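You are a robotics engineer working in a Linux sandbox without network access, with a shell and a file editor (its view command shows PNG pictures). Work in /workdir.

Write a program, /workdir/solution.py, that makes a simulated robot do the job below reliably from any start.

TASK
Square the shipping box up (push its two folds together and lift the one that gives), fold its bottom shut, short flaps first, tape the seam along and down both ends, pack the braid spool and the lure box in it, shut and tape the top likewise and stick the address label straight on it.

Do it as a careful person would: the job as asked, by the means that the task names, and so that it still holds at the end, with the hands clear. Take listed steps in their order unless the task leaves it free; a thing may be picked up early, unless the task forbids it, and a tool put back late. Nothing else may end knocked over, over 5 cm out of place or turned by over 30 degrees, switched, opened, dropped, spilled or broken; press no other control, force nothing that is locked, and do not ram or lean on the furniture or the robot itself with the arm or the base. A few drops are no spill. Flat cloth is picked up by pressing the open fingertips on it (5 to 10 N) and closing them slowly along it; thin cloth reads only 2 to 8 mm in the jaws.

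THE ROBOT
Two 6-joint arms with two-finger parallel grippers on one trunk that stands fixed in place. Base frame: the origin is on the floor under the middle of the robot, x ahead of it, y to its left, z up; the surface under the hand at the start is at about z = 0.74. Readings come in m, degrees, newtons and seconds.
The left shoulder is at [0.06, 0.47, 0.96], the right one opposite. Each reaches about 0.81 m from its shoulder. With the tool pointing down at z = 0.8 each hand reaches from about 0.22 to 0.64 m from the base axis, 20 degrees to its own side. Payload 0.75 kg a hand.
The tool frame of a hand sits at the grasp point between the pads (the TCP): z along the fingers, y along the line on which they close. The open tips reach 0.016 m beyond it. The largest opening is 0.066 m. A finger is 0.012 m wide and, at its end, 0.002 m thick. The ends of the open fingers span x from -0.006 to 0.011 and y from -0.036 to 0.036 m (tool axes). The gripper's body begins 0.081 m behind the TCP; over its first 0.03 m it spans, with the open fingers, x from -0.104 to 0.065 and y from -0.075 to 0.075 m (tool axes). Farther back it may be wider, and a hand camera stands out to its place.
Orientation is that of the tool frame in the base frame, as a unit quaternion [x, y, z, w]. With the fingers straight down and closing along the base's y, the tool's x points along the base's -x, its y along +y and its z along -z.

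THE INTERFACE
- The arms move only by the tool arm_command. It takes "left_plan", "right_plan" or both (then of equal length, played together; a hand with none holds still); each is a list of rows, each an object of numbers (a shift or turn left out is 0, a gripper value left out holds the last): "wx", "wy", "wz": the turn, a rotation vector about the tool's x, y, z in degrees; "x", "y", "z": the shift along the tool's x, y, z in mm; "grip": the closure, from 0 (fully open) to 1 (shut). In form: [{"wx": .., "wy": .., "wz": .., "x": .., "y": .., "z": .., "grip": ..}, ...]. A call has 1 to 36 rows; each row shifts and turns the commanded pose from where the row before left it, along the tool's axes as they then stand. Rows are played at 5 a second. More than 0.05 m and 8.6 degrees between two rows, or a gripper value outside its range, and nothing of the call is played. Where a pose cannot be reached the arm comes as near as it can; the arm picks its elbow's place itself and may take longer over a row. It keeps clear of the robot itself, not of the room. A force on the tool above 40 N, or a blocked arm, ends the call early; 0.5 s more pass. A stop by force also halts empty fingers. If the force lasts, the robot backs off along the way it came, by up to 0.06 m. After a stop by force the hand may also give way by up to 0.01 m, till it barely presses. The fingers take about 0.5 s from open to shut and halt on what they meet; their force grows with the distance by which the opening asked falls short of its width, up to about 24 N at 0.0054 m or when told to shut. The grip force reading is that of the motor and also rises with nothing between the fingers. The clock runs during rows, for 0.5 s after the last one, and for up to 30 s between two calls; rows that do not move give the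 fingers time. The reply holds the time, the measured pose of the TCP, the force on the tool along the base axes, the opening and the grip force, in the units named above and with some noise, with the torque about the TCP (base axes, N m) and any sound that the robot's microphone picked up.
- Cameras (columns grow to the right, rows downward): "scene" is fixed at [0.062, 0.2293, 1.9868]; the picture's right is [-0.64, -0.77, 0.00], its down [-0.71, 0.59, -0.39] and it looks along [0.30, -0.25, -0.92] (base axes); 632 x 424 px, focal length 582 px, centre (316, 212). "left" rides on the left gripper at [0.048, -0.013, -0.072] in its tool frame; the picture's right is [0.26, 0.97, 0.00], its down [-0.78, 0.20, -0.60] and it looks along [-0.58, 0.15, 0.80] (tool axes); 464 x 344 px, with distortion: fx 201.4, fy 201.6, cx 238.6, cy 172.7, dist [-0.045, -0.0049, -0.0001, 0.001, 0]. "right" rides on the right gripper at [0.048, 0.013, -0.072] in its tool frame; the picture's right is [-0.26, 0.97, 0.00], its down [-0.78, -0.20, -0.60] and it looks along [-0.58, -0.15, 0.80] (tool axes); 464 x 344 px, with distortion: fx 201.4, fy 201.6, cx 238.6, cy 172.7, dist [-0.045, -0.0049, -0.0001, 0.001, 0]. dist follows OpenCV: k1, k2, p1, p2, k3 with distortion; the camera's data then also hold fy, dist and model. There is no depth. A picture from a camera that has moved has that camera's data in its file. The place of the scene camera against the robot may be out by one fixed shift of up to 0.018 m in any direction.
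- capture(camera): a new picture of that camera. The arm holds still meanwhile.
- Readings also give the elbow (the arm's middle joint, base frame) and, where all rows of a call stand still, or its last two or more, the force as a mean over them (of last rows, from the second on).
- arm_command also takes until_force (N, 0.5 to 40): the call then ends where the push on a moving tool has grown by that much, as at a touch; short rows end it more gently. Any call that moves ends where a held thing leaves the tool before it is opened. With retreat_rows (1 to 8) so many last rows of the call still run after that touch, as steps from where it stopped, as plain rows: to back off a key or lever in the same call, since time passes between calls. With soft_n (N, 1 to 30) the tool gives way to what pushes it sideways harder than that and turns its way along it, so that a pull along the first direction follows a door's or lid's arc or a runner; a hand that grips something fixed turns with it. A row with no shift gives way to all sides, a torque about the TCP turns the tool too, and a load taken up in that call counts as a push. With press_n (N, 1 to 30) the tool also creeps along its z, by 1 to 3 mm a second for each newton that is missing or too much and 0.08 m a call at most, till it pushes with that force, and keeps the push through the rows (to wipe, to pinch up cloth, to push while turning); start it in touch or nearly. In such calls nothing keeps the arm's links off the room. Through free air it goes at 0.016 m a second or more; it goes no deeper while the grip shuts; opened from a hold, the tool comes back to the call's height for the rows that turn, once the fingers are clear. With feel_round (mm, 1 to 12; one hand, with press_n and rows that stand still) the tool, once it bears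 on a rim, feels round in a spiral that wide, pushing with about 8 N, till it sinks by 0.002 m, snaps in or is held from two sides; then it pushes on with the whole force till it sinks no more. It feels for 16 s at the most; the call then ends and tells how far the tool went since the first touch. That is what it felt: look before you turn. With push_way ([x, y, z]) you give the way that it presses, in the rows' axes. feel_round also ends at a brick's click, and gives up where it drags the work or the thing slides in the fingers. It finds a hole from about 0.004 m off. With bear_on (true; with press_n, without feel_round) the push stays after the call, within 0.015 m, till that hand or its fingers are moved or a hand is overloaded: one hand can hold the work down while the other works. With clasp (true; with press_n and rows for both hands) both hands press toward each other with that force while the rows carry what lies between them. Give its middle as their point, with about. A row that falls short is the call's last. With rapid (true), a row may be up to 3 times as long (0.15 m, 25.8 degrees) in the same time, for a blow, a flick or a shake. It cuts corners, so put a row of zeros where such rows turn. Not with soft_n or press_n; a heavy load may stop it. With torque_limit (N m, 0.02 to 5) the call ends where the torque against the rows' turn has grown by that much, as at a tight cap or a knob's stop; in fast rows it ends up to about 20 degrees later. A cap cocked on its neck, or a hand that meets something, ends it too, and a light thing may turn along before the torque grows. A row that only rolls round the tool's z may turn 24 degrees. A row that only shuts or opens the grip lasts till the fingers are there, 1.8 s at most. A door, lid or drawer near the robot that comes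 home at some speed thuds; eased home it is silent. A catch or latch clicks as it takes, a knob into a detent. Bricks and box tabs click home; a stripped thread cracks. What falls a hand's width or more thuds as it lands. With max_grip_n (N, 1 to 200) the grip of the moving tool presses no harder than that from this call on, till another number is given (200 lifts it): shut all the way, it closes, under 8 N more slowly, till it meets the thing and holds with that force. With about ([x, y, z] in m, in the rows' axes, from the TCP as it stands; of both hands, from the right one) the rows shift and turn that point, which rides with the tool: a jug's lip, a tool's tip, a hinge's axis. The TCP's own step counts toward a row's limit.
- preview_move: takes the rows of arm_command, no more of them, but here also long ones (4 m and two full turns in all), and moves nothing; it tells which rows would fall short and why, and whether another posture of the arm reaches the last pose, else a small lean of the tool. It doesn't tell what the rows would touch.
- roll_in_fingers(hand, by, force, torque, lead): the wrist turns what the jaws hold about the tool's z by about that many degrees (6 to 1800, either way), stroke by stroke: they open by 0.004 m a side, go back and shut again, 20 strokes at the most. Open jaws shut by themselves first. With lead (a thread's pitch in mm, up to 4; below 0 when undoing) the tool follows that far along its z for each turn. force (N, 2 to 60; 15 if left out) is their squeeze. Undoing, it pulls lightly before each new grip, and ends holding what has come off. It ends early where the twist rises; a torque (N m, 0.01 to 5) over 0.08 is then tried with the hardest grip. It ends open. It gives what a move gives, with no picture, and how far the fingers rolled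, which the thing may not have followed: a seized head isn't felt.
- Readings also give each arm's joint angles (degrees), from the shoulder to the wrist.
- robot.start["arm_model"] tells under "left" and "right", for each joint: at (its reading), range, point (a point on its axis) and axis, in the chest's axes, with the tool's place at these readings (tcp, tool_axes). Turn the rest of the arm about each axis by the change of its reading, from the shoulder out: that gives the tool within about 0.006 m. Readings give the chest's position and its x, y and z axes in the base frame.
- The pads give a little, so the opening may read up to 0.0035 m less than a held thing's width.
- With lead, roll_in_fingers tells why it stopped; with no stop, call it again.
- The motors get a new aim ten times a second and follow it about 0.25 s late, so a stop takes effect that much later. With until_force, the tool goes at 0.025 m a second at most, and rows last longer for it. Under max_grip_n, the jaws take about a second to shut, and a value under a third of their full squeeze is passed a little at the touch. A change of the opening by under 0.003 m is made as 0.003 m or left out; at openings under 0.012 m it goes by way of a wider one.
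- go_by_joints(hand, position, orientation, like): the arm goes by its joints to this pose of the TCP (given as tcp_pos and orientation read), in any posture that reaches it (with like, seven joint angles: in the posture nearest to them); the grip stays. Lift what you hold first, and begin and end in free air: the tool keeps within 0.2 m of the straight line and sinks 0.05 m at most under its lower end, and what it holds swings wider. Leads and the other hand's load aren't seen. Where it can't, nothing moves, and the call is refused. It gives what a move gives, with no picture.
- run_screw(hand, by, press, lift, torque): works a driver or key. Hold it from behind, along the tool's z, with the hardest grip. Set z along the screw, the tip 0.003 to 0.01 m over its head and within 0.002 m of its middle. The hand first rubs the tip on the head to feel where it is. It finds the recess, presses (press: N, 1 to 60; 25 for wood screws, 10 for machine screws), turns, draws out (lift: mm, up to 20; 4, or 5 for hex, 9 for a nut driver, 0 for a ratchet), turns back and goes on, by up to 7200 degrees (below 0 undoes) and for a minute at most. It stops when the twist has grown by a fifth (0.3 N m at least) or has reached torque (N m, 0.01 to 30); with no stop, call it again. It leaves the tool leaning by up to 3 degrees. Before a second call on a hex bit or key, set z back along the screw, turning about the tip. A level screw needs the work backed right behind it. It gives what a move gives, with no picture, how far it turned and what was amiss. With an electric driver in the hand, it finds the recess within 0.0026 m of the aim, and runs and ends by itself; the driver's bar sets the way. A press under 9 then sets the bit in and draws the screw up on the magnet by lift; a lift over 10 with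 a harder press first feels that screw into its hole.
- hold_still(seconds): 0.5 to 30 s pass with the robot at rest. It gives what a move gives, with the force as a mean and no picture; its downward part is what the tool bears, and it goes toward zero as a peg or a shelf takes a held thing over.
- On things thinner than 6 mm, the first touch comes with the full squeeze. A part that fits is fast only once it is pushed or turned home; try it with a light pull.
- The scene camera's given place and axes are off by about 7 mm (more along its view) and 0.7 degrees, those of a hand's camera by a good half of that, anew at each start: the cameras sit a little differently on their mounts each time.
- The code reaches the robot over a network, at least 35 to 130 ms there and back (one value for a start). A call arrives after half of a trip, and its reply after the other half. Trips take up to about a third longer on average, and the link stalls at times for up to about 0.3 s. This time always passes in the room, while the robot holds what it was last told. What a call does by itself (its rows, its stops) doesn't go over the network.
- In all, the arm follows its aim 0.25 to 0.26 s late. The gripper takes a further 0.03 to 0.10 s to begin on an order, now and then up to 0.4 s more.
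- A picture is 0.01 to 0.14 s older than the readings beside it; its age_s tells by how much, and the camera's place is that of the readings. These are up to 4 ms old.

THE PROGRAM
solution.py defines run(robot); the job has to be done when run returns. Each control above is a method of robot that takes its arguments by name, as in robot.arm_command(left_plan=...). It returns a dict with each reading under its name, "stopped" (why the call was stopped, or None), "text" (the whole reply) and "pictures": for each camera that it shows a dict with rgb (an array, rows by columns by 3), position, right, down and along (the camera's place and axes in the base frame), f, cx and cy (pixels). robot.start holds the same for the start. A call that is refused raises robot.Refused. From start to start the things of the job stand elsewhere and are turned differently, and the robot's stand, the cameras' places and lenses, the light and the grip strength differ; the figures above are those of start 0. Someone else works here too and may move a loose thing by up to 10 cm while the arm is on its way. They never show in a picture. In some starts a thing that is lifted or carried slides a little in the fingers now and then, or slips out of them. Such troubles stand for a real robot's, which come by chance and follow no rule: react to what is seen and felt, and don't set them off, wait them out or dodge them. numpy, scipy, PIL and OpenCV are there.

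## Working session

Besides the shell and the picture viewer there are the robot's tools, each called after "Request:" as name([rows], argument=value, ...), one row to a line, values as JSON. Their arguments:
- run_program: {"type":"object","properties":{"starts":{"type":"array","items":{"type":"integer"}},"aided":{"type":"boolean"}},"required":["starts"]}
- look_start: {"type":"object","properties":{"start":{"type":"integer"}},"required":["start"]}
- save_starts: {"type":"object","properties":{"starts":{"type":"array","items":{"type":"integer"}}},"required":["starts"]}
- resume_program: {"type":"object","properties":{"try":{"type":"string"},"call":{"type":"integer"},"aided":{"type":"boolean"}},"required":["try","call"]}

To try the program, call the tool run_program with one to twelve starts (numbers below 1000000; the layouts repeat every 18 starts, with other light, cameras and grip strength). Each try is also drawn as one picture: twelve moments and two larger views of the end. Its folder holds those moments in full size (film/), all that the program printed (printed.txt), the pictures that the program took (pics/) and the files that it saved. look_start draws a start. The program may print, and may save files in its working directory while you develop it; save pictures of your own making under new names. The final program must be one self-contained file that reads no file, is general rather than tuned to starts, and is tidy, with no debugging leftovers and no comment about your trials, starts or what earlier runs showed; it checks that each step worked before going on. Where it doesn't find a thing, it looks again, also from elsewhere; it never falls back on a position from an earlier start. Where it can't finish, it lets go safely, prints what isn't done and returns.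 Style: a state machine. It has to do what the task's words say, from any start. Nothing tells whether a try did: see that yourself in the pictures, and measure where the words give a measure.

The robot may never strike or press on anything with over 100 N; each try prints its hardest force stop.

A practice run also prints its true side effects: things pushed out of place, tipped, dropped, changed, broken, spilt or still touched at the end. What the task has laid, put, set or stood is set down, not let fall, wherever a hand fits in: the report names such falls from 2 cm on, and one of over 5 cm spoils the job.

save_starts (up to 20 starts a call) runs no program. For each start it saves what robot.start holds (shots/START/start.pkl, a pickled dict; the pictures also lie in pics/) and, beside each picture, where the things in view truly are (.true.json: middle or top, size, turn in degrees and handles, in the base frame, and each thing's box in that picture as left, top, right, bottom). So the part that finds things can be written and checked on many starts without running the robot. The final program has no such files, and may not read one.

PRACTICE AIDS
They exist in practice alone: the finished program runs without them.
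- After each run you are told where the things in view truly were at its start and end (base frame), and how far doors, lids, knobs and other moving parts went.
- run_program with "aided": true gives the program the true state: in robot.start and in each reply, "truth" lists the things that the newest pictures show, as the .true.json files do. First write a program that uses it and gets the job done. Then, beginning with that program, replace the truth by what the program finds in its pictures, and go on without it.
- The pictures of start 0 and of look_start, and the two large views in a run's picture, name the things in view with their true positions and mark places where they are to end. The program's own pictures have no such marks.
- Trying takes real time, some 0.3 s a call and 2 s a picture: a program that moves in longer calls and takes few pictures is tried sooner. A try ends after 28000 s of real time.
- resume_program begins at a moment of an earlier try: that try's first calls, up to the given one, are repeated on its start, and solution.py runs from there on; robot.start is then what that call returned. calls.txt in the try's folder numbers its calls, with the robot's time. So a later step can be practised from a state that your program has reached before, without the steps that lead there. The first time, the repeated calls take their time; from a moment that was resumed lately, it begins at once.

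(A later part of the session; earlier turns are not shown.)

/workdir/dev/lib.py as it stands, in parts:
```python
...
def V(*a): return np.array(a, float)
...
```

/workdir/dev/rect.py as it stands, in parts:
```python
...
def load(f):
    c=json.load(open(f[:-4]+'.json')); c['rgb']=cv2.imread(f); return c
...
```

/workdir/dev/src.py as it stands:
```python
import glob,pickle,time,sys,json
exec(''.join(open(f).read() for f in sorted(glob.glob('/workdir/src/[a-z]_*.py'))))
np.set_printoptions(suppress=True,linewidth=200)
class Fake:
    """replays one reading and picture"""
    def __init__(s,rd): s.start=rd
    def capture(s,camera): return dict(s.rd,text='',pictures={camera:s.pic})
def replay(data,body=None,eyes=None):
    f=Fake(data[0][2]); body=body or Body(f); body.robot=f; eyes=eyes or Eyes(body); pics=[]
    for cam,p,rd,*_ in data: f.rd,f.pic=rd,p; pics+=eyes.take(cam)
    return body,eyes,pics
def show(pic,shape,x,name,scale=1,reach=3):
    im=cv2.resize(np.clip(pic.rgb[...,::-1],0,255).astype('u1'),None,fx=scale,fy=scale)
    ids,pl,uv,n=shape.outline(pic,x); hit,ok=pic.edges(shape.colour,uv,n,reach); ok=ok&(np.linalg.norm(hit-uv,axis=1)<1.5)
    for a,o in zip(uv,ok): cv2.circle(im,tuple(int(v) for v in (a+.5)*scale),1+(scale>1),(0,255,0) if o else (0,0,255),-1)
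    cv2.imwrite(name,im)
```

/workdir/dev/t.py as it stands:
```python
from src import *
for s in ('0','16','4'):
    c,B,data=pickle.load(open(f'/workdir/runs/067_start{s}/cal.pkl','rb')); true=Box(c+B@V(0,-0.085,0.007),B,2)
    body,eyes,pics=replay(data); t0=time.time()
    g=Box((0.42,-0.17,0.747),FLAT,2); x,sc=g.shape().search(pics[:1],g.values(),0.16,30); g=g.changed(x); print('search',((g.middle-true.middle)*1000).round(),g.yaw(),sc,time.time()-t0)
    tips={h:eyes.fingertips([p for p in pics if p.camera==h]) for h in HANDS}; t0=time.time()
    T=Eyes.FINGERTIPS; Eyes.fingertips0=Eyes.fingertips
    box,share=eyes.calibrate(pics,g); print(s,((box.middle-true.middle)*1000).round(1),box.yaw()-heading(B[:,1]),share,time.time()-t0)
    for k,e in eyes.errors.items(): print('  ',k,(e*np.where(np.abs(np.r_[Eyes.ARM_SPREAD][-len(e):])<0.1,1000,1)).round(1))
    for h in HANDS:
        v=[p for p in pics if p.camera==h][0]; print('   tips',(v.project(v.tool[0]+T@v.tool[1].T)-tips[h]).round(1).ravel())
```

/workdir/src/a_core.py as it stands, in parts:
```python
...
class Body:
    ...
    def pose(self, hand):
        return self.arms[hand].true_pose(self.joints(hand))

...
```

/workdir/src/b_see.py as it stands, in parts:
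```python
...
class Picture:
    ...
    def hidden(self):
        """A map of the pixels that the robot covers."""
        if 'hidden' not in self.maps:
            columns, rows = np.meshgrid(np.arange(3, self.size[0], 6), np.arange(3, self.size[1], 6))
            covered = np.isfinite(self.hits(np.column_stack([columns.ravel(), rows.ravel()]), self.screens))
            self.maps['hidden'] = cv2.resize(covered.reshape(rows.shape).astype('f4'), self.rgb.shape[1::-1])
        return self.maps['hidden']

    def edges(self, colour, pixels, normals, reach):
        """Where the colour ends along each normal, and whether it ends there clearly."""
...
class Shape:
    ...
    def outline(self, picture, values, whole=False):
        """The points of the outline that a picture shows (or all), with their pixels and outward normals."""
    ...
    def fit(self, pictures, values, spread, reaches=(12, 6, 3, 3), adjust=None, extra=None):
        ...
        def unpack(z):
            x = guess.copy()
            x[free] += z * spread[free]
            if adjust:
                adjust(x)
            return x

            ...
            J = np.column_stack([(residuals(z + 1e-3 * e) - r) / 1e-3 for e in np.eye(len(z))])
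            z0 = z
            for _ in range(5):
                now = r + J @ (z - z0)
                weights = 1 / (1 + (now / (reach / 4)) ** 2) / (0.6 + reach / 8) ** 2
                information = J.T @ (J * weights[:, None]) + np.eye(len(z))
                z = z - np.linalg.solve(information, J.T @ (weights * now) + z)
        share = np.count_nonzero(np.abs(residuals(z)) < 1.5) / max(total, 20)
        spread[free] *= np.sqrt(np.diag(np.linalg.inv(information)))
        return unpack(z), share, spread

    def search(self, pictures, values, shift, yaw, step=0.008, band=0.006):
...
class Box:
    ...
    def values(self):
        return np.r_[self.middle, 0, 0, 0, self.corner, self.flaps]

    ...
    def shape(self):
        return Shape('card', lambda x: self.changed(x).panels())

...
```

```bash
cd /workdir/dev; cat see.py | head -150; cat cal2.py; cat t2.py; python3 t.py
```

```text
from lib import *
def rotv(v): return Rot.from_rotvec(v).as_matrix()
class Picture:
    def __init__(s,cam,d,tint=None):
        s.cam=cam; s.f=float(d['f']); s.c=V(d['cx'],d['cy']); img=np.asarray(d['rgb'])
        if d.get('dist') is not None:
            K=np.array([[d['f'],0,d['cx']],[0,d.get('fy',d['f']),d['cy']],[0,0,1]]); N=K.copy(); N[1,1]=s.f
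            img=cv2.undistort(img,K,np.array(d['dist'],float),None,N)
        s.rgb=img; s.size=V(img.shape[1],img.shape[0])
        u,_,vt=np.linalg.svd(np.column_stack([d['right'],d['down'],d['along']])); s.R=u@vt; s.p=np.array(d['position'],float)
        f=cv2.GaussianBlur(img.astype('f4'),(0,0),0.7)
        s.tint=s.grey(f) if tint is None else tint
        f=s.bal=f*s.tint; s.lum=f.mean(2)
        s.tan=np.clip((f[...,0]-f[...,2])/(f[...,0]+f[...,2]+14)/0.2,0,1)*(f[...,0]>f[...,1])
    @staticmethod
    def grey(f):
        px=f[::2,::2].reshape(-1,3); px=px[(px.min(1)>60)&(px.max(1)<245)]
        l=np.log(px[:,[0,2]]/px[:,[1]]); m=np.zeros(2)
        for r in (0.22,0.12,0.06): m=np.median(l[np.linalg.norm(l-m,axis=1)<r],0)
        return np.exp(-V(m[0],0,m[1])).astype('f4')
    def project(s,P,pose=None):
        p,R=pose or (s.p,s.R); d=(P-p)@R
        return s.c+s.f*d[...,:2]/np.maximum(d[...,2:],1e-3)
    def rays(s,uv,pose=None):
        R=(pose or (s.p,s.R))[1]; return np.concatenate([(uv-s.c)/s.f,np.ones(uv.shape[:-1]+(1,))],-1)@R.T
def sample(img,uv): return cv2.remap(img,uv[...,0].astype('f4'),uv[...,1].astype('f4'),cv2.INTER_LINEAR,borderMode=cv2.BORDER_REPLICATE)
WALLS='flbr'
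def panels(c,B,al,flaps):
    """middles, axes and half sizes of the four walls, the four bottom flaps and the four top flaps"""
    A=V(0,-.12,0.002); D=V(0,.12,0.002); d=V(0,-cosd(al),sind(al))*0.17; ring=[A,D,D+d,A+d,A]; W=[]; F=[[],[]]
    for i in range(4):
        p,q=ring[i],ring[i+1]; L=np.linalg.norm(q-p); t=(q-p)/L; n=V(0,-t[2],t[1]); m=(p+q)/2-n*0.002
        W.append((m,np.array([X,t,n]).T,(.0505,L/2,.002)))
        for e,sg in enumerate((-1,1)):
            a=flaps[4*e+i]; f=sg*X*cosd(a)+n*sind(a); hinge,size=((0.051,0.085),(0.047,0.085))[i%2]
            F[e].append((m+sg*X*hinge+f*size/2,np.array([f,t,n*cosd(a)-sg*X*sind(a)]).T,(size/2,L/2-.003,.002)))
    m,A,e=(np.array(x) for x in zip(*(W+F[0]+F[1])))
    return c+m@B.T,B@A,e
def hits(o,D,boxes):
    """distance along each ray to the nearest box, inf where it meets none"""
    m,A,e=boxes; o=np.einsum('bi,bij->bj',o-m,A)[:,None]; d=D@A; d=np.where(np.abs(d)<1e-9,1e-9,d)
    t1=(-e[:,None]-o)/d; t2=(e[:,None]-o)/d; near=np.minimum(t1,t2).max(2); far=np.maximum(t1,t2).min(2)
    return np.where((near<=far)&(far>0),near,np.inf).min(0)
def edge_points(boxes,pitch=0.012):
    ids,loc,way=[],[],[]
    for b,e in enumerate(boxes[2]):
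        for ax in range(3):
            if e[ax]<0.005: continue
            t=np.linspace(-1,1,int(2*e[ax]/pitch)+2)[1:-1]
            for s1 in (-1,1):
                for s2 in (-1,1):
                    l=np.zeros((len(t),3)); l[:,ax]=t; l[:,(ax+1)%3]=s1; l[:,(ax+2)%3]=s2
                    ids+=[b]*len(t); loc.append(l*e); way+=[ax]*len(t)
    return np.array(ids),np.vstack(loc),np.array(way)
def placed(boxes,ids,loc): return boxes[0][ids]+np.einsum('nij,nj->ni',boxes[1][ids],loc)
def outline(pic,pose,boxes,screens=None):
    ids,loc,way=edge_points(boxes); P=placed(boxes,ids,loc); uv=pic.project(P,pose); depth=(P-pose[0])@pose[1][:,2]
    ok=(depth>0.04)&(uv>4).all(1)&(uv<pic.size-5).all(1); ids,loc,way,P,uv,depth=(x[ok] for x in (ids,loc,way,P,uv,depth))
    t=pic.project(P+boxes[1][ids,:,way]*1e-4,pose)-uv; n=t[:,::-1]*V(1,-1)/(np.linalg.norm(t,axis=1,keepdims=True)+1e-12)
    free=lambda k,bx=boxes:np.isinf(hits(pose[0],pic.rays(uv+k*n,pose),bx))
    a,b=free(0.05),free(-0.05); n[b]*=-1; ok=a!=b; ids,loc,uv,n,depth=(x[ok] for x in (ids,loc,uv,n,depth))
    ok=free(2)&free(5)&~free(-2)&~free(-4)
    if screens is not None: ok&=hits(pose[0],pic.rays(uv,pose),screens)>depth
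    return ids[ok],loc[ok],uv[ok],n[ok]
def find_edges(pic,uv,n,reach):
    k=np.arange(-reach-3,reach+3.1,0.5); pts=uv[:,None]+k[None,:,None]*n[:,None]; v=sample(pic.tan,pts)
    cs=np.cumsum(np.pad(v,((0,0),(1,0))),1); step=(2*cs[:,6:-6]-cs[:,:-12]-cs[:,12:])/6; kk=(k[5:-6]+k[6:-5])/2
    j=np.argmax(step-0.25*(kk/reach)**2,1); i=np.arange(len(j)); j=np.clip(j,1,len(kk)-2)
    a,b,c=step[i,j-1],step[i,j],step[i,j+1]; off=kk[j]+0.5*np.clip(0.5*(a-c)/np.minimum(a-2*b+c,-1e-6),-1,1)
    return uv+off[:,None]*n,b>0.45
def bx(x0,x1,y0,y1,z0,z1): return (V(x0+x1,y0+y1,z0+z1)/2,np.eye(3),V(x1-x0,y1-y0,z1-z0)/2)
def finger_boxes(w):
    o=[bx(-.03,.03,-.08,.08,-.11,-.078)]
    for s in (1,-1):
        for z0,z1,t,x in ((-.01,.019,.009,.012),(-.035,-.01,.018,.02),(-.08,-.035,.04,.027)):
            o.append(bx(-x,x,*sorted((s*(w/2-.003),s*(w/2+t))),z0,z1))
    return o
def stack(bs,p=np.zeros(3),R=np.eye(3)):
    m,A,e=(np.array(x) for x in zip(*bs)); return p+m@R.T,R@A,e
def solve(res,x,eps=1e-5,loops=2):
    for _ in range(loops):
        r,w=res(x,True); J=np.column_stack([(res(x+eps*e,False)-r)/eps for e in np.eye(len(x))])
        H=J.T@(J*w[:,None]); x=x-np.linalg.solve(H,J.T@(w*r))
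    return x,H
def draw(pic,uv,hit,ok,name,scale=2):
    im=cv2.resize(pic.rgb[...,::-1],None,fx=scale,fy=scale)
    for a,b,o in zip(uv,hit,ok):
        cv2.circle(im,tuple(int(x) for x in (a+.5)*scale),2,(0,255,0) if o else (0,0,255),-1)
        if o: cv2.line(im,tuple(int(x) for x in (a+.5)*scale),tuple(int(x) for x in (b+.5)*scale),(255,0,0),1)
    cv2.imwrite(name,im)
from see import *
import sys
out=pickle.load(open('/tmp/cal1.pkl','rb'))
def gtorque(h,q):
    p,R,e,w=fk(h,q); J=jac(h,q); Rw=rot(Z,q[0]); F=Rw@rot(Y,q[1]+q[2])
    axes=[Z,Rw@Y,Rw@Y,F@Z,F@rot(Z,q[3])@Y,R@Z]; pts=[SH[h],SH[h],e,w,w,w]
    masses=[((SH[h]+e)/2,0.8,1),((e+w)/2,0.7,2),(w+R[:,2]*0.08,0.7,4)]
    return np.array([sum(np.cross(c-o,-Z*m*9.8)@a for c,m,k in masses if k>=min(i,4) or (k==4)) for i,(a,o) in enumerate(zip(axes,pts))])
for d,rows in out.items():
  for h in HANDS:
    R_=[r for r in rows if r[0]==h and r[6]>0.8]
    def design(r,kind):
        cam,rd,way,(p0,R0),(p1,R1),H,_,_=r; p=np.array(rd[h+'_tcp_pos']); R=Rot.from_quat(rd[h+'_orientation']).as_matrix()
        qa=np.delete(np.array(rd[h+'_joint angles']),2)*(V(-1,1,1,-1,1,-1) if h=='left' else 1); q=ik(h,p,R,qa); J=jac(h,q); J[:3]+=np.cross(J[3:].T,p0-p).T
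        M=np.zeros((6,6)); M[:3,:3]=R; M[3:,3:]=R; g=gtorque(h,q)
        cols=[(J,np.full(6,0.05),'q'),(M,V(.004,.004,.004,.007,.007,.007),'mount')]
        if 'g' in kind: cols.append((J[:,1:5]*g[1:5],V(.01,.01,.05,.05),'g'))
        if 's' in kind: cols.append((J[:,3:4]*np.tanh(g[3]/0.05),V(.02),'s'))
        if 'w' in kind: cols.append((J*way,np.full(6,.01),'w'))
        if 'b' in kind:
            Bm=np.eye(6); Bm[:3,3:]=np.cross(np.eye(3),p0-SH[h]).T; cols.append((Bm,V(.005,.005,.005,.02,.02,.02),'base'))
        if 'c' in kind: cols.append((np.hstack([J*np.sin(np.radians(q)),J*np.cos(np.radians(q))]),np.full(12,.02),'c'))
        y=np.r_[p1-p0,Rot.from_matrix(R1@R0.T).as_rotvec()]; P0=np.diag(1/V(.02,.02,.02,.1,.1,.1)**2); Hd=H-P0
        return np.hstack([c[0] for c in cols]),np.concatenate([c[1] for c in cols]),Hd/0.25,(H@y)/0.25,y,cols
    for kind in ('','g','w','b','c','gw'):
        D=[design(r,kind) for r in R_]; sg=D[0][1]
        floor=np.diag(V(.0007,.0007,.0007,.002,.002,.002)**2)
        A=np.diag(1/sg**2); bb=0; Ws=[]
        for Jd,_,Hd,g_,y,_ in D:
            K=np.linalg.inv(np.eye(6)+Hd@floor); W=K@Hd; gg=K@g_; A=A+Jd.T@W@Jd; bb=bb+Jd.T@gg; Ws.append((W,gg))
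        x=np.linalg.solve(A,bb); chi=0
        for (Jd,*_),(W,gg) in zip(D,Ws):
            e=gg-W@Jd@x; chi+=e@np.linalg.pinv(W,1e-7)@e
        o=f'{d[-7:]} {h[0]} {kind:3s} chi/pic {chi/len(D):5.1f} '; i=0
        for c in D[0][5]:
            v=x[i:i+len(c[1])]; i+=len(c[1])
            if c[2] in('mount','base'): o+=f'{c[2]} {(v[:3]*1000).round()} {np.degrees(v[3:]).round(1)} '
            elif c[2]!='c': o+=f'{c[2]} {np.degrees(v).round(1)} '
        print(o)
from src import *
c,B,data=pickle.load(open(f'/workdir/runs/067_start4/cal.pkl','rb')); true=Box(c+B@V(0,-0.085,0.007),B,2)
body,eyes,pics=replay(data[:3]); p=pics[1]; print(len(true.shape().outline(p,true.values())[0]),p.hidden().mean(),p.pose[0],data[1][1]['position'])
for i in range(len(p.screens[0])): print(i,p.hits(V(230,100)[None],tuple(x[i:i+1] for x in p.screens)),end=' ')
print(body.joints('left'),data[1][2]['left_joint angles'])
search [12.  5.  0.] -90.0 0.6195713996887207 0.30226659774780273
0 [9.5 4.2 0. ] -179.99298763367568 0.9891018414130026 4.796855926513672
   scene [ 2.8 -4.1 -8.9 -0.1  0.3 -0.1]
   left [-0.  -0.   0.   0.   0.  -0.2 -1.5  0.2  0.4  0.  -0.3  0.  -0.  -0.1 -0. ]
   right [-0.2 -0.  -0.   0.   0.  -0.6  1.6  0.5  0.2 -0.5 -0.3  0.5 -0.1  0.   0. ]
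   tips [-8.6  1.4 -6.6  0.8]
   tips [ 7.2  8.6 -0.8 14.1]
search [12.  9.  0.] -75.0 0.6915085132305439 0.2685372829437256
16 [10.  7.  0.] -181.64790298906934 0.9539498315237739 4.856436014175415
   scene [ 2.2 -3.2 -4.6 -0.2  0.4  0. ]
   left [-0.  -0.   0.  -0.  -0.   0.  -0.9  3.   0.3  0.2  0.3 -0.1 -0.  -0.1 -0. ]
   right [-0.3  0.  -0.   0.   0.   0.3  0.9 -2.2  0.4 -0.1  0.3  0.1 -0.1  0.   0. ]
   tips [8.  2.1 9.3 2.6]
   tips [ 4.3 -0.1  7.6  1.2]
search [ 2. -3.  0.] -90.0 0.8830150604248047 0.25562047958374023
4 [ 1.1 -3.   0. ] -0.0035488480871208594 0.9781126659490491 4.849344730377197
   scene [ 2.8 -1.1 -2.2 -0.   0.3  0.1]
   left [ 0.1 -0.   0.1 -0.   0.  -0.   0.6 -0.5 -0.1 -0.1 -0.  -1.1  0.1 -0.  -0. ]
   right [ 0.1 -0.   0.  -0.   0.   0.1 -0.8  0.7  0.3 -0.3  0.2  0.2  0.   0.   0. ]
   tips [-6.3  8.8 -0.3  9.7]
   tips [10.4  4.   5.5  6.3]
```

```bash
cd /workdir/dev; cat > t2.py <<'E'
from src import *
c,B,data=pickle.load(open(f'/workdir/runs/067_start0/cal.pkl','rb')); true=Box(c+B@V(0,-0.085,0.007),B,2)
body,eyes,pics=replay(data)
for i,p in enumerate(pics):
    ids,pl,uv,n=true.shape().outline(p,true.values()); hit,ok=p.edges('card',uv,n,24)
    print(i,p.camera,len(ids),ok.sum(),np.abs(((hit-uv)*n).sum(1))[ok].mean().round(1) if ok.any() else 0,(p.pose[0]-data[i][1]['position']).round(4), round(p.hidden().mean(),2))
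E
python3 t2.py; sed -n 1,60p cal1.py
```

```text
0 scene 120 118 4.5 [0. 0. 0.] 0.09
1 left 54 54 0.8 [0. 0. 0.] 0.41
2 left 75 75 2.1 [ 0. -0.  0.] 0.4
3 left 70 70 1.4 [-0.  0.  0.] 0.41
4 left 44 44 1.6 [-0. -0.  0.] 0.41
5 left 54 53 1.7 [-0. -0. -0.] 0.41
6 left 92 92 2.6 [-0.  0. -0.] 0.41
7 left 43 43 1.2 [-0.  0. -0.] 0.41
8 left 53 53 2.6 [ 0.  0. -0.] 0.4
9 left 57 56 1.9 [ 0. -0.  0.] 0.4
10 left 37 37 1.4 [-0.  0. -0.] 0.41
11 left 100 100 2.3 [-0. -0. -0.] 0.41
12 left 48 48 0.4 [-0. -0. -0.] 0.41
13 left 37 37 0.7 [-0.  0. -0.] 0.41
14 left 90 90 3.3 [0. 0. 0.] 0.4
15 left 65 65 2.1 [-0.  0.  0.] 0.41
16 left 39 39 2.3 [-0.  0.  0.] 0.41
17 left 56 56 1.8 [ 0.  0. -0.] 0.41
18 left 70 70 1.0 [ 0. -0.  0.] 0.4
19 left 42 42 0.7 [ 0. -0. -0.] 0.41
20 left 46 46 0.9 [ 0. -0.  0.] 0.4
21 left 75 75 2.1 [-0.  0.  0.] 0.4
22 left 76 76 1.4 [0. 0. 0.] 0.4
23 right 49 49 5.4 [0. 0. 0.] 0.39
24 right 71 68 11.3 [ 0. -0. -0.] 0.39
25 right 41 41 6.7 [-0.  0.  0.] 0.39
26 right 44 36 10.7 [-0.  0.  0.] 0.39
27 right 66 54 13.9 [0. 0. 0.] 0.39
28 right 74 62 11.4 [0. 0. 0.] 0.39
29 right 50 50 9.3 [0. 0. 0.] 0.39
30 right 63 62 7.6 [0. 0. 0.] 0.39
31 right 50 46 5.8 [-0. -0.  0.] 0.39
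32 right 34 31 4.0 [ 0. -0.  0.] 0.39
33 right 52 52 4.5 [-0.  0. -0.] 0.39
34 right 51 49 3.1 [-0. -0.  0.] 0.39
35 right 35 32 8.0 [-0. -0. -0.] 0.39
36 right 49 49 12.4 [-0. -0.  0.] 0.39
37 right 50 46 13.9 [ 0.  0. -0.] 0.39
38 right 63 53 11.0 [-0.  0.  0.] 0.39
39 right 60 48 5.6 [ 0. -0.  0.] 0.39
40 right 65 65 8.4 [ 0. -0.  0.] 0.39
41 right 62 61 9.2 [-0.  0.  0.] 0.39
42 right 51 51 7.1 [0. 0. 0.] 0.39
43 right 54 51 8.8 [-0. -0. -0.] 0.39
44 right 46 41 5.9 [ 0. -0.  0.] 0.39
from see import *
import sys,glob
CAMP={'left':V(0.048,-0.013,-0.072),'right':V(0.048,0.013,-0.072)}
out={}
for d in sorted(glob.glob('/workdir/runs/067_*')):
    c,B,data=pickle.load(open(d+'/cal.pkl','rb')); c=c+Z*0.002; box=panels(c,B,2,np.zeros(8)); rows=[]
    for i,(cam,p,rd,way) in enumerate(data):
        pic=Picture(cam,p); x=np.zeros(6); t0=time.time()
        pose=lambda x:(pic.p+x[:3],rotv(x[3:])@pic.R)
        for reach in (30,20,10,5,3,3):
            ps=pose(x); scr=None
            if cam!='scene':
                Rt=Rot.from_quat(rd[cam+'_orientation']).as_matrix(); Rt=rotv(x[3:])@Rt; scr=stack(finger_boxes(0.066),ps[0]-Rt@CAMP[cam],Rt)
            ids,loc,uv,n=outline(pic,ps,box,scr); hit,ok=find_edges(pic,uv,n,reach); P=placed(box,ids,loc)[ok]
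            def res(x,w):
                r=np.r_[((pic.project(P,pose(x))-hit[ok])*n[ok]).sum(1),x/V(.02,.02,.02,.1,.1,.1)]
                if not w: return r
                w=1/(1+(r/(reach/4))**2); w[-6:]=1; return r,w
            x,H=solve(res,x,loops=3)
        r=res(x,False)[:-6]; sd=np.sqrt(np.diag(np.linalg.inv(H)))*0.5
        if d.endswith('4') and i<16: draw(pic,uv,hit,ok,f'/tmp/c{i:02d}.png',1)
        if d.endswith('4'): print(cam,ok.sum(),len(ok),f'{np.sqrt(np.mean(r**2)):.2f}',(x[:3]*1000).round(),np.degrees(x[3:]).round(1),(sd[:3]*1000).round(1),f'{time.time()-t0:.1f}s')
        rows.append((cam,rd,way,(pic.p,pic.R),pose(x),H,ok.mean(),np.sqrt(np.mean(r**2))))
    out[d]=rows
pickle.dump(out,open('/tmp/cal1.pkl','wb'))
```

```bash
cd /workdir; python3 - <<'E'
s=open('src/b_see.py').read()
s=s.replace("""        spread[free] *= np.sqrt(np.diag(np.linalg.inv(information)))
        return unpack(z), share, spread
""","""        left = np.zeros(len(guess))
        left[free] = spread[free] * np.sqrt(np.diag(np.linalg.inv(information)))
        return unpack(z), share, left
""")
open('src/b_see.py','w').write(s)
E
cd dev; python3 t.py
```

```text
search [12.  5.  0.] -90.0 0.6195713996887207 0.30300331115722656
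0 [-4.9 -0.   0. ] -179.92759142688664 0.9891018414130026 4.858885288238525
   scene [  4.6  -7.1 -26.9  -0.2   0.7  -0.3]
   left [-0.1 -0.   0.2  0.2  0.4 -1.8 -1.6  0.3  1.3  0.1 -4.1  0.1 -0.  -0.3 -0. ]
   right [-0.8 -0.  -0.1  0.7  3.  -5.8  1.8  0.7  0.7 -7.7 -3.2  4.8 -0.2  0.1  0. ]
   tips [-0.4  2.8  0.2  1.9]
   tips [ 3.2 -0.4  7.6  0.7]
search [12.  9.  0.] -75.0 0.6915085132305439 0.2618372440338135
16 [ 0.6 -1.1  0. ] -180.13588343835497 0.9539498315237739 4.881234884262085
   scene [  3.8  -6.1 -21.6  -0.5   0.6   0.1]
   left [-0.1 -0.1  0.2 -1.  -1.9  0.2 -1.   4.2  1.1  2.1  3.9 -1.  -0.1 -0.5 -0. ]
   right [-0.8  0.  -0.2  2.9  0.3  2.6  1.  -3.1  1.7 -0.7  3.   0.6 -0.4  0.   0. ]
   tips [0.5 1.9 1.  2. ]
   tips [-2.5  1.1  0.7  2. ]
search [ 2. -3.  0.] -90.0 0.8830150604248047 0.2478625774383545
4 [-4.4 -3.1  0. ] -0.03671843996062307 0.9781126659490491 4.76648736000061
   scene [  5.   -2.  -10.7  -0.1   0.5   0.1]
   left [ 0.3 -0.   0.2 -1.   0.8 -0.1  0.6 -0.8 -0.3 -0.7 -0.4 -9.2  0.3 -0.  -0. ]
   right [ 0.4 -0.   0.3 -2.6  1.1  0.9 -0.9  1.   1.6 -4.9  2.   2.9  0.1  0.3  0. ]
   tips [-0.3  1.7 -2.2  1.6]
   tips [1.8 0.4 2.7 0.6]
```

```bash
cd /workdir/dev; cat lib.py | head -220; cat util.py; cat f1.py; cat gun2.py turn.py pack.py label.py
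```

```text
import math, time, json, pickle
import numpy as np
import cv2
from scipy.spatial.transform import Rotation as Rot
np.set_printoptions(suppress=True, linewidth=200)
X, Y, Z = np.eye(3)
def V(*a): return np.array(a, float)
def unit(v):
    v = np.asarray(v, float); return v / np.linalg.norm(v)
def frame(z, y):
    z = unit(z); y = np.asarray(y, float); y = unit(y - z * (y @ z))
    return np.column_stack([np.cross(y, z), y, z])
def frame_x(z, x):
    z = unit(z); x = np.asarray(x, float); x = unit(x - z * (x @ z))
    return np.column_stack([x, np.cross(z, x), z])
def rot(axis, deg):
    return Rot.from_rotvec(unit(axis) * math.radians(deg)).as_matrix()
def sind(a): return math.sin(math.radians(a))
def cosd(a): return math.cos(math.radians(a))
def angle_between(A,B): return math.degrees(Rot.from_matrix(A.T@B).magnitude())
DOWN = frame([0,0,-1],[0,1,0])
SH = {'left':V(0.06,0.47,0.96),'right':V(0.06,-0.47,0.96)}
L1,L2,L3,OFF=0.3059,0.300,0.1998,11.31
LO=V(-175,-104,2,-175,-105,-175); HI=V(175,70,178,175,126,175)
def ik_all(h,p,R):
    """joint sets (waist, shoulder, elbow, roll, wrist, twist), right-arm sign convention"""
    w=p-L3*R[:,2]-SH[h]
    r=math.hypot(w[0],w[1]); d=np.linalg.norm(w)
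    if d>L1+L2-0.002 or d<0.06: return []
    q1=math.degrees(math.atan2(w[1],w[0]))
    bend=180-math.degrees(math.acos((L1*L1+L2*L2-d*d)/(2*L1*L2)))
    up=math.degrees(math.atan2(r,w[2]))-math.degrees(math.acos((L1*L1+d*d-L2*L2)/(2*L1*d)))
    q2=up-OFF; q3=bend+OFF
    F=rot(Z,q1)@rot(Y,q2+q3)
    M=F.T@R
    out=[]
    b=math.degrees(math.acos(max(-1,min(1,M[2,2]))))
    a=math.degrees(math.atan2(M[1,2],M[0,2])); c=math.degrees(math.atan2(M[2,1],-M[2,0]))
    for a_,b_,c_ in ((a,b,c),(a+180,-b,c+180)):
        out.append(V(q1,q2,q3,(a_+180)%360-180,b_,(c_+180)%360-180))
    return out
def margin(q): return float(np.min(np.minimum(q-LO,HI-q)))
def ik(h,p,R,near=None):
    s=ik_all(h,np.asarray(p,float),R)
    if not s: return None
    if near is None: return s[0]
    return min(s,key=lambda q:np.abs(q-near)[3:].sum())
def fk(h,q):
    Rw=rot(Z,q[0]); e=SH[h]+Rw@rot(Y,q[1]+OFF)@Z*L1
    F=Rw@rot(Y,q[1]+q[2]); w=e+F@Z*L2
    R=F@rot(Z,q[3])@rot(Y,q[4])@rot(Z,q[5])
    return w+R@Z*L3,R,e,w
def lerp(a,b,n):
    rv=Rot.from_matrix(a[1].T@b[1]).as_rotvec()
    return [(a[0]+(b[0]-a[0])*k/n, a[1]@Rot.from_rotvec(rv*k/n).as_matrix()) for k in range(1,n+1)]

LOG=open('log.txt','w') if __name__!='lib' else None
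def log(*a):
    print(*a,file=LOG,flush=True)
HANDS=('left','right')
FRIC=V(0.3,0.55,0.5,0.3,0.15,0.3)
KP=V(43,265,227,78,37,10.4); WSTEP=V(1,1,2,.25,.25,.25)
LOAD=V(7,0.5,0.5,7,3,0)
def sag(h,q):
    p,R,e,w=fk(h,q); out=rot(Z,q[0])@X
    re,rw,rt=(e-SH[h])@out,(w-e)@out,(p-w)@out
    return V(0,0.4-3.2*re-3.0*rw-1.3*rt,-0.55,0,-0.17-2.3*rt,0)
class Arm:
    def __init__(s,h,pose):
        s.h=h; s.want=s.cmd=pose; s.q=ik(h,*pose); s.way=np.zeros(6); s.bias=np.zeros(6); s.load=np.zeros(6); s.load_to=np.zeros(6); s.wr=np.zeros(6); s.wr_to=np.zeros(6)
    def aim(s,pose):
        p,R=pose; w=p-L3*R[:,2]-SH[s.h]; d=np.linalg.norm(w)
        if d>0.6: p=p-w*(1-0.6/d)
        q=ik(s.h,p,R,s.q); qc=np.clip(q,LO+2.5,HI-2.5)
        if d>0.602 or margin(q)<2 or np.abs(q-s.q).max()>40:
            if not getattr(s,'warned',0): log('   IK?',s.h,pose[0].round(3),round(d,3),s.q.round(),q.round())
            s.warned=1
        else: s.warned=0
        q=qc
        s.way=np.clip(s.way+(q-s.q)/0.3,-1,1); s.q=q; s.want=pose
        s.load=s.load+np.clip(s.load_to-s.load,-0.7,0.7)
        s.wr=s.wr+np.clip(s.wr_to-s.wr,-WSTEP,WSTEP)
        c=q+np.degrees(jac(s.h,q).T@s.wr/KP)+sag(s.h,q)+FRIC*s.way+s.bias+s.load; c[2]=max(c[2],OFF+8)
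        s.cmd=fk(s.h,c)[:2]
        return s.cmd
class Bot:
    def __init__(s, robot):
        s.r = robot; s.last = robot.start; s.truth=robot.start.get('truth'); s.n=0
        if 'left_tcp_pos' not in s.last: s.last=robot.hold_still(seconds=0.5); s.n+=1
        s.arm = {h: Arm(h,s.pose(h)) for h in HANDS}; s.mem={}; s.hist={}
        if RESUME:
            n,(arms,s.mem)=pickle.loads(RESUME); s.n+=n
            for h in HANDS: s.arm[h].__dict__.update(arms[h])
    def snap(s):
        s.hist[s.n]=pickle.loads(pickle.dumps(({h:s.arm[h].__dict__ for h in HANDS},s.mem))); pickle.dump(s.hist,open('hist.pkl','wb'))
    def pose(s, h):
        return np.array(s.last[h+'_tcp_pos'], float), Rot.from_quat(s.last[h+'_orientation']).as_matrix()
    def want(s,h): return s.arm[h].want
    def force(s,h): return np.array(s.last[h+'_ft_force'])
    def call(s,name,**kw):
        r=getattr(s.r,name)(**kw); s.n+=1
        if 'truth' in r: s.truth=r['truth']
        if 'left_tcp_pos' in r: s.last=r
        return r
    def report(s,hands,tag=''):
        for h in hands:
            p,R=s.pose(h); w=s.arm[h].want
            f=lambda v:' '.join(str(int(round(x))) for x in v)
            log(f"#{s.n} {tag} {h[0]} {f(p*1000)} e {f((p-w[0])*1000)} F {f(s.last[h+'_ft_force'])} w{s.last[h+'_gripper_width']*1000:.0f} |q {f(s.arm[h].q)} r {f(np.degrees(Rot.from_matrix(R@w[1].T).as_rotvec()))}")
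        extra=[l for l in s.last['text'].split('\n') if not l.startswith(('t:','left_','right_','chest','left joints','right joints','stops so far','stopped in'))]
        if extra or s.last['stopped']: log('    !!',str(s.last['stopped'])[:150],str(extra)[:150])
    def sync(s,h,p,R,like=None):
        a=s.arm[h]; a.q=ik(h,p,R) if like is None else ik(h,p,R,like); c=a.aim((np.array(p,float),R))
        kw={}
        if like is not None:
            q=a.q*(V(-1,1,1,-1,1,-1) if h=='left' else 1); kw['like']=[float(x) for x in np.insert(q,2,0)]
        s.call('go_by_joints',hand=h,position=[float(x) for x in c[0]],orientation=[float(x) for x in Rot.from_matrix(c[1]).as_quat()],**kw)
        s.report([h],'sync'); s.snap()
    def play(s,paths,grip=None,tag='',**kw):
        n=max(len(p) for p in paths.values())
        full={h:[s.want(h)]+list(p)+[p[-1]]*(n-len(p)) for h,p in paths.items()}; paths={h:[] for h in full}
        for i in range(n):
            k=max(max(math.ceil(np.linalg.norm(p[i+1][0]-p[i][0])/0.034),math.ceil(angle_between(p[i][1],p[i+1][1])/6.2),1) for p in full.values())
            for h,p in full.items(): paths[h]+=[w+tuple(p[i+1][2:]) for w in lerp(p[i],p[i+1],k)]
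        allrows={h:[] for h in paths}
        for ws in zip(*paths.values()):
            legs={h:(s.arm[h].cmd,s.arm[h].aim(w[:2])) for h,w in zip(paths,ws)}
            k=max(max(math.ceil(np.linalg.norm(c[0]-o[0])/0.048),math.ceil(angle_between(o[1],c[1])/8.4),1) for o,c in legs.values())
            for h,w in zip(paths,ws):
                p,R=legs[h][0]
                for c in lerp(*legs[h],k):
                    d=R.T@(c[0]-p)*1000; rv=np.degrees(Rot.from_matrix(R.T@c[1]).as_rotvec()); p,R=c
                    row=dict(x=d[0],y=d[1],z=d[2],wx=rv[0],wy=rv[1],wz=rv[2])
                    if len(w)>2 and w[2] is not None: row['grip']=w[2]
                    elif grip and h in grip: row['grip']=grip[h]
                    allrows[h].append({k_:round(float(v),4) for k_,v in row.items()})
        for i in range(0,len(allrows[h]),36):
            plans={h+'_plan':r[i:i+36] for h,r in allrows.items()}
            s.call('arm_command',**plans,**kw)
            s.report(paths,tag)
            if s.last['stopped']:
                for h in paths:
                    a=s.arm[h]; a.want=a.cmd=s.pose(h); q=ik(h,*a.want,a.q); a.q=a.q if q is None else q
            s.snap()
            if 'out of reach' in s.last['text']: raise RuntimeError('short row')
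            if s.last['stopped']: break
        return s.last
    def move(s, step=0.03, ang=6.5, grip=None, n=1, **kw):
        t = {h:kw.pop(h) for h in HANDS if h in kw}
        t = {h:(s.want(h)[0] if p is None else np.array(p,float), s.want(h)[1] if R is None else R) for h,(p,R) in t.items()}
        for h in grip or {}: t.setdefault(h,s.want(h))
        for h,(p,R) in t.items():
            p0,R0=s.want(h)
            n=max(n,math.ceil(np.linalg.norm(p-p0)/step),math.ceil(angle_between(R0,R)/ang))
        return s.play({h:lerp(s.want(h),w,n) for h,w in t.items()},grip=grip,**kw)
    def via(s,h,*poses,step=0.03,ang=6.5,**kw):
        return s.play({h:chain(s.want(h),poses,step,ang)},**kw)
    def settle(s,*hs,tol=0.0015,tries=2):
        for _ in range(tries):
            off=[h for h in hs if np.linalg.norm(s.pose(h)[0]-s.want(h)[0])>tol]
            if not off: return
            for h in off:
                a=s.arm[h]; q=ik(h,*s.pose(h),a.q)
                if q is None: continue
                e=np.clip(a.q-q,-1.5,1.5); e[3:]*=abs(sind(a.q[4]))>0.3; m=np.abs(e)>0.08
                a.way[m]=np.sign(e[m]); a.bias+=0.8*e*m
            s.play({h:[s.want(h)]*2 for h in off},tag='settle')
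    def track(s,paths,every=3,extra=1,tag='track',**kw):
        n=max(len(p) for p in paths.values())
        paths={h:list(p)+[p[-1]]*(n+extra*every-len(p)) for h,p in paths.items()}
        for i in range(0,n+extra*every,every):
            s.play({h:p[i:i+every] for h,p in paths.items()},tag=tag,**kw)
            if s.last['stopped']: break
            for h in paths:
                a=s.arm[h]; q=ik(h,*s.pose(h),a.q)
                if q is not None: a.load_to=np.clip(a.load+0.9*(a.q-q),-LOAD,LOAD)
    def exert(s,h,*loads):
        """loads: (force, offset from the TCP)"""
        s.arm[h].wr_to=sum((np.r_[f,np.cross(r,f)] for f,r in loads),np.zeros(6))
    def felt(s,h):
        """wrench the hand exerts, from the joints' give"""
        a=s.arm[h]; q=ik(h,*s.pose(h),a.q); J=jac(h,a.q); tau=J.T@a.wr+KP*np.radians(a.q-q+a.load)
        return np.linalg.solve(J@np.diag(1/KP)@J.T+np.diag([0,0,0,1,1,1])*1e-2,J@(tau/KP))
    def relax(s,*hs):
        for h in hs or HANDS: s.arm[h].load_to=np.zeros(6)
    def rel(s,**kw):
        for h in HANDS:
            if h in kw: kw[h]=(s.want(h)[0]+np.array(kw[h],float),None)
        return s.move(**kw)
    def jpath(s,h,p,R,flip=False):
        q0=s.arm[h].q; q1=ik_all(h,np.array(p,float),R)[1 if flip else 0]
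        n=1
        while True:
            path=[fk(h,q0+(q1-q0)*k/n)[:2] for k in range(n+1)]
            if all(np.linalg.norm(a[0]-b[0])<0.035 and angle_between(a[1],b[1])<6.5 for a,b in zip(path,path[1:])): break
            n+=1
        return path[1:]
    def jmove(s,h,p,R,flip=False,grip=None):
        return s.play({h:s.jpath(h,p,R,flip)},grip=None if grip is None else {h:grip})
    def wait(s,t):
        s.call('hold_still',seconds=t); s.snap()
    def cap(s,*cs):
        for c in cs:
            r=s.call('capture',camera=c); log(f'#{s.n} cap {c}'); s.snap()
        return r['pictures'][c]
    def thing(s,name):
        for t in s.truth:
            if t['name']==name: return t
    def box(s):
        o=[]
        for t in s.truth or []:
            if t['name'].startswith('shipping box'):
                nm=''.join(w[0] if w not in('back','bottom') else w[:2] for w in t['name'].split()[2:])
                if 'now' in t:
                    if abs(t['now'])>=1 and nm!='baw': o.append(f"{nm}={t['now']:.0f}")
                elif not nm: o.append(f"BOX{t['centre']} y{t['yaw']:.0f} t{t.get('tilt')}")
        log('   ',' '.join(sorted(o)))
def chain(start,poses,step=0.03,ang=6.5):
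    out=[]
    for w in poses:
CAMP={'left':V(0.048,-0.013,-0.072),'right':V(0.048,0.013,-0.072)}
CAMA={'left':V(-0.58,0.15,0.80),'right':V(-0.58,-0.15,0.80)}
def look_pose(h,target,R,dist,up=14):
    a=unit(rot(V(-CAMA[h][1],CAMA[h][0],0),up)@CAMA[h])
    return np.asarray(target)-R@(a*dist+CAMP[h]),R
def gun(b):
    t=b.thing('red tape gun'); log('    gun',t and (t['centre'],t['yaw'],t.get('tilt'),t.get('handles')))
def blank(b):
    w=b.thing('shipping box back wall'); a=math.atan2(-w['axis'][1],-w['axis'][0]); B=rot(Z,math.degrees(a))
    c=V(*w['centre'])+B@V(0,0.17,0); c[2]=0.74
    return c,B
def walls(b):
    o={}
    for t in b.truth:
        if t['name'].startswith('shipping box') and t['name'].endswith('wall') and 'now' in t: o[t['name'].split()[2]]=(t['now'],t['centre'],t['axis'])
    log('    t',b.last['t'],o)
def standing(yaw):
    """blank frame of a box standing bottom up; yaw 0: back wall to the right, seam along x"""
    return rot(Z,yaw)@np.column_stack([-Z,X,-Y])
def origin(mid,B,al): return mid-B@V(0,-cosd(al),sind(al))*0.085
def back_pinch(c,B,al,phi,u=0.11,r=0.073):
    f=B@V(-cosd(phi),0,sind(phi))
    return c+B@V(-0.051,0.12-0.17*cosd(al)-u,0.17*sind(al)+0.004)+r*f,frame_x(-f,-B[:,1])
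def front_pinch(c,B,al,phi,v=0.04,r=0.062):
    f=B@V(-cosd(phi),0,-sind(phi))
    return c+B@V(-0.051,-0.12+v,0)+r*f,frame_x(-f,-B[:,1])
def true_frame(b):
    """(c,B,alpha) of the blank from whatever walls the truth lists"""
    W={t['name'].split()[2]:t for t in b.truth if t['name'].startswith('shipping box') and t['name'].endswith('wall') and 'axis' in t}
    F={t['name'].split()[2]+t['name'].split()[3][0]:t for t in b.truth if t['name'].startswith('shipping box') and t['name'].endswith('flap')}
    if not W: return None
    k,w=next(iter(W.items())); x=-unit(w['axis']); al=w['now'] if k!='back' else 180-w['now']
    for name,t in F.items():
        ax=unit(t['axis']); ax=unit(ax-x*(ax@x)); side=name[:-1]; s=1 if name[-1]=='b' else -1
        tdir=ax*s  # direction round the tube
        y={'front':tdir,'back':-tdir,'left':rot(x,-(180-al))@tdir,'right':rot(x,al)@tdir}[side]
        B=np.column_stack([x,y,np.cross(x,y)]); d=V(0,-cosd(al),sind(al))*0.17
        m={'front':V(0,0,0),'back':d+V(0,0,0.004),'left':V(0,.12,0)+d/2,'right':V(0,-.12,0)+d/2}[side]
        c=V(*t['pivot'])-B@(m+V(-s*(0.051 if side in('front','back') else 0.047),0,0))
        return c,B,al
def frame_err(b,c,B):
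    t=true_frame(b)
    if t is None: log('     no truth'); return
    log('     box err',((t[0]-c)*1000).round(),np.degrees(Rot.from_matrix(t[1]@B.T).as_rotvec()).round(),'al',t[2]); b.box()
def stand_frame(b):
    c,B,al=true_frame(b); m=c+B@V(0,-cosd(al),sind(al))*0.087; yaw=math.degrees(math.atan2(B[1,1],B[0,1]))
    yaw=(yaw+90)%180-90
    return V(m[0],m[1],m[2]+0.051),rot(Z,yaw)
def short_tip(m,S,end,phi,r,side=-0.015):
    return m+S@V(end*(0.12-r*sind(phi)+0.008*cosd(phi)*(phi<90)),side,-0.004+r*cosd(phi)+0.002)
def long_pinch(m,S,side,a,phi,r=0.065):
    f=S@V(0,-side*sind(phi),cosd(phi))
    return m+S@V(a,side*0.086,0)+r*f,frame_x(-f,-S[:,0])
def short_pose(m,S,end,phi,ln=15):
    """closed fingers folding the short flap at the given end"""
    out=S[:,0]*end; R=lean(out,ln+10*max(0,1-phi/90),frame(-Z,out if out[1]>0 else -out))
    r=0.058-max(phi,0)*0.00009
    return at(m+out*(0.12-r*sind(phi)+0.004*max(0,cosd(phi)))+Z*(-0.002+r*cosd(phi)),R)
def long_pose(m,S,side,phi,h,ln):
    out=S[:,1]*side; along=S[:,0]*(1 if (S[1,0]>0)==(h=='left') else -1)
    R=lean(along,ln,frame_x(-Z,along)); R=lean(out,12,R); r=0.055
    return at(m+out*(0.086-r*sind(phi)+0.004*max(0,cosd(phi)))+Z*(0.002+r*cosd(phi)),R)
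def stand_panels(m,S,fl):
    B=S@standing(0); return box_panels(origin(m-Z*0.051,B,90),B,90,fl)
def short2(m,S,end,d,z,ln):
    out=S[:,0]*end; R=lean(-S[:,1],5,lean(out,ln,rot(Z,-end*35)@frame(-Z,-S[:,0])))
    return at(m+out*(0.12-d)+Z*z,R)
def short_path(m,S,end):
    o=[]
    for phi in range(-25,126,6):
        r=0.058-max(phi,0)*0.00002
        o.append(short2(m,S,end,r*sind(phi)-0.004*max(0,cosd(phi)),-0.002+r*cosd(phi),19+6*max(0,1-phi/90)))
    return o+chain(o[-1],[short2(m,S,end,0.034,-0.052,10),short2(m,S,end,0.014,-0.06,6)],0.005)
def long2(m,S,side,phi,a=None,dz=0):
    out=S[:,1]*side; r=0.062; a=a if a is not None else (-0.05 if side>0 else -0.055)
    R=lean(out,26,lean(-S[:,0],28,frame_x(-Z,-S[:,0]+0.6*out))) if side>0 else lean(out,38-0.3*min(0,phi)+0.1*max(phi,0),frame_x(-Z,out))
    return at(m+S[:,0]*a+out*(0.086-r*sind(phi)+0.004*max(0,cosd(phi)))+Z*(0.003+r*cosd(phi)+dz),R)
def straddle(m,S,a,z,l=0,off=28,ln=45):
    d=rot(Z,-off)@-S[:,0]
    return at(m+S@V(a,l,z),lean(d,ln,frame_x(-Z,d)))
GRIP=V(-0.236,0.033,0.003)
def gun_frame(S,lam): return rot(S[:,1],lam)@np.column_stack([-Z,-S[:,0],S[:,1]])
def gun_pose(m,S,a,z,lam,psi=65,l=0,grip=None):
    G=gun_frame(S,lam); R=frame(G@V(cosd(psi),0,sind(psi)),G[:,1])
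    return m+S@V(a,l,z)+G@(GRIP if grip is None else grip)-R@TIP,R
def gun_boxes(m,S,a,z,lam):
    G=gun_frame(S,lam); o={'handle':bx(-.153,-.033,-.029,-.005,-.016,.016),'roll':bx(-.005,.085,-.04,.05,-.03,.03),'roll2':bx(-.017,.097,-.02,.03,-.03,.03),'roll3':bx(.015,.065,-.052,.062,-.03,.03),'nose':bx(.09,.148,-.058,-.03,-.03,.03)}
    return place(o,m+S@V(a,0,z)-G@V(.14,-.05,0),G)
def gun_true(b,m=None,S=None):
    t=b.thing('red tape gun')
    if not t: log('    no gun'); return
    c=V(*t['centre']); h=V(*t['handles'][0]); p,R=b.pose('right'); gy=R[:,1]; d=c-h; gx=unit(d-gy*(d@gy)); gz=np.cross(gx,gy)
    de=math.degrees(math.atan2(d@gy,d@gx))-9.7; G=rot(gz,de)@np.column_stack([gx,gy,gz])
    Q=c+G@V(.14,-.05,0); b.mem['grip']=G.T@(p+R@TIP-Q); b.mem['psi']=math.degrees(math.atan2(gx@R[:,0],gx@R[:,2]))
    o=f"    gun: grip {(b.mem['grip']*1000).round()} psi {b.mem['psi']:.0f} de {de:.0f}"
    if m is not None: g=S.T@G[:,0]; o+=f' roller {(S.T@(Q-m)*1000).round()} lam {math.degrees(math.atan2(-g[0],-g[2])):.0f} off {math.degrees(math.asin(g[1])):.0f}'
    log(o); return Q,G
def side_hold(m,S,a,z,l=0.058,ln=42):
    return at(m+S@V(a,l,z),lean(S[:,1],ln,frame_x(-Z,S[:,1])))
def exp(b):
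    c,B=blank(b); b.mem['c']=c; b.mem['B']=B
    P=lambda x,y,z:c+B@V(x,y,z)
    b.sync('left',V(0.33,0.13,1.0),DOWN); b.sync('right',V(0.33,-0.2,1.0),DOWN)
    RL=lean(V(-0.4,1,0),35,rot(Z,-68)@DOWN)
    RR=B@lean(-X,42,rot(Z,90)@DOWN); off=V(0,0.033,0.016); y=-0.17
    b.move(left=at(P(-0.02,0.0,0.04),RL),right=at(P(-0.146,y,0.04),RR,off),grip={'left':0,'right':0})
    b.move(left=at(P(-0.02,0.0,0.02),RL),right=at(P(-0.144,y,0.006),RR,off),step=0.01); b.settle('left','right')
    b.move(left=at(P(-0.02,0.0,-0.003),RL),step=0.003)
    c,B=blank(b)
    b.cap('right')
    b.move(right=at(P(-0.125,y,0.006),RR,off),step=0.003); b.box(); b.cap('right')
    for a0,a1 in((0,12),(12,24),(24,44)):
        b.play({'right':[at(P(-0.051-(0.074-a*0.0004)*cosd(a),y,0.006+(0.074-a*0.0004)*sind(a)),RR,off) for a in np.arange(a0+4,a1+1,4)]}); b.box()
    b.cap('right')
    a=46; r=0.056
    b.play({'right':[at(P(-0.051-r*cosd(a),y,0.012+r*sind(a)),RR,V(0,0.033*(1-k/8),0.016))+(k/8,) for k in range(1,9)]}); b.box(); b.cap('right')
ROLLER=V(0.14,-0.05,0.003)
def gframe(S,lam): return rot(S[:,1],-lam)@np.column_stack([-Z,S[:,0],-S[:,1]])
def gtool(G,psi): return frame(G@V(cosd(psi),0,-sind(psi)),-G[:,1])
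GRIP2=V(-0.048,-0.017,-0.011)-ROLLER
def gpose(m,S,a,z,lam,psi=55,l=0,grip=GRIP2):
    G=gframe(S,lam); return at(m+S@V(a,l,z)+G@grip,gtool(G,psi))
def gboxes(Q,G):
    o={'handle':bx(-.153,-.033,-.029,-.005,-.016,.016),'roll':bx(-.005,.085,-.04,.05,-.03,.03),'roll2':bx(-.017,.097,-.02,.03,-.03,.03),'roll3':bx(.015,.065,-.052,.062,-.03,.03),'nose':bx(.09,.148,-.058,-.03,-.03,.03)}
    return place(o,Q-G@ROLLER,G)
def gtrue(b,m=None,S=None):
    t=b.thing('red tape gun')
    if not t: log('    no gun'); return
    c=V(*t['centre']); h=V(*t['handles'][0]); p,R=b.pose('right'); gy=-R[:,1]; d=c-h; gx=unit(d-gy*(d@gy)); gz=np.cross(gx,gy)
    de=math.degrees(math.atan2(d@gy,d@gx))-10.4; G=rot(gz,de)@np.column_stack([gx,gy,gz])
    Q=c+G@ROLLER; b.mem['grip']=G.T@(p+R@TIP-Q); b.mem['psi']=math.degrees(math.atan2(gx@R[:,0],gx@R[:,2]))
    o=f"    gun: grip {(b.mem['grip']*1000).round()} psi {b.mem['psi']:.0f} de {de:.0f}"
    if m is not None: g=S.T@G[:,0]; o+=f' roller {(S.T@(Q-m)*1000).round()} lam {math.degrees(math.atan2(g[0],-g[2])):.0f} off {math.degrees(math.asin(g[1])):.0f}'
    log(o,'felt',b.felt('right')[:3].round(1)); return Q,G
def side_hold(m,S,a,z,l=0.058,ln=42,off=18):
    d=rot(Z,off)@S[:,1]; return at(m+S@V(a,l,z),lean(d,ln,frame_x(-Z,d)))
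def gun_down(c,yaw,h='right'):
    G=rot(Z,yaw); tip=c+G@V(-0.048,-0.017,-0.006); w=math.degrees(math.atan2(*(tip-SH[h])[1::-1])); rel=yaw-w
    if abs(rel)<9: yaw=w+math.copysign(9,rel+3)
    return tip,rot(Z,yaw)
RHO={'left':-5,'right':30}
def clasp(h,c,S,theta,beta,gap=0.0):
    s=1 if h=='left' else -1; n=s*S[:,1]; w=rot(S[:,1],RHO[h]+theta)@Z
    if h=='left' and beta>0: beta*=0.4
    z=-(n*cosd(beta)+w*sind(beta))
    return at(c+n*(0.087+0.006*abs(sind(beta))+gap),frame_x(z,w))
def between(k0,k1,n): return [tuple(a+(b-a)*i/n for a,b in zip(k0,k1)) for i in range(1,n+1)]
def up_frame(b):
    m,S=stand_frame(b); return V(m[0],m[1],0.842),S
def item_pose(tip,d,ln=25): return at(tip,lean(d,ln,frame_x(-Z,d)))
def items(b):
    for k in ('lure box','braid spool'):
        t=b.thing(k); log('    ',k,t and (t['centre'],t['yaw'],t.get('tilt')))
def label_pose(tip,d,p=25,s=1):
    return at(tip,frame(d*cosd(p)-Z*sind(p),s*Z))
def lab(b):
    t=b.thing('address label'); log('    label',t and {k:v for k,v in t.items() if k not in('name','box')})
```

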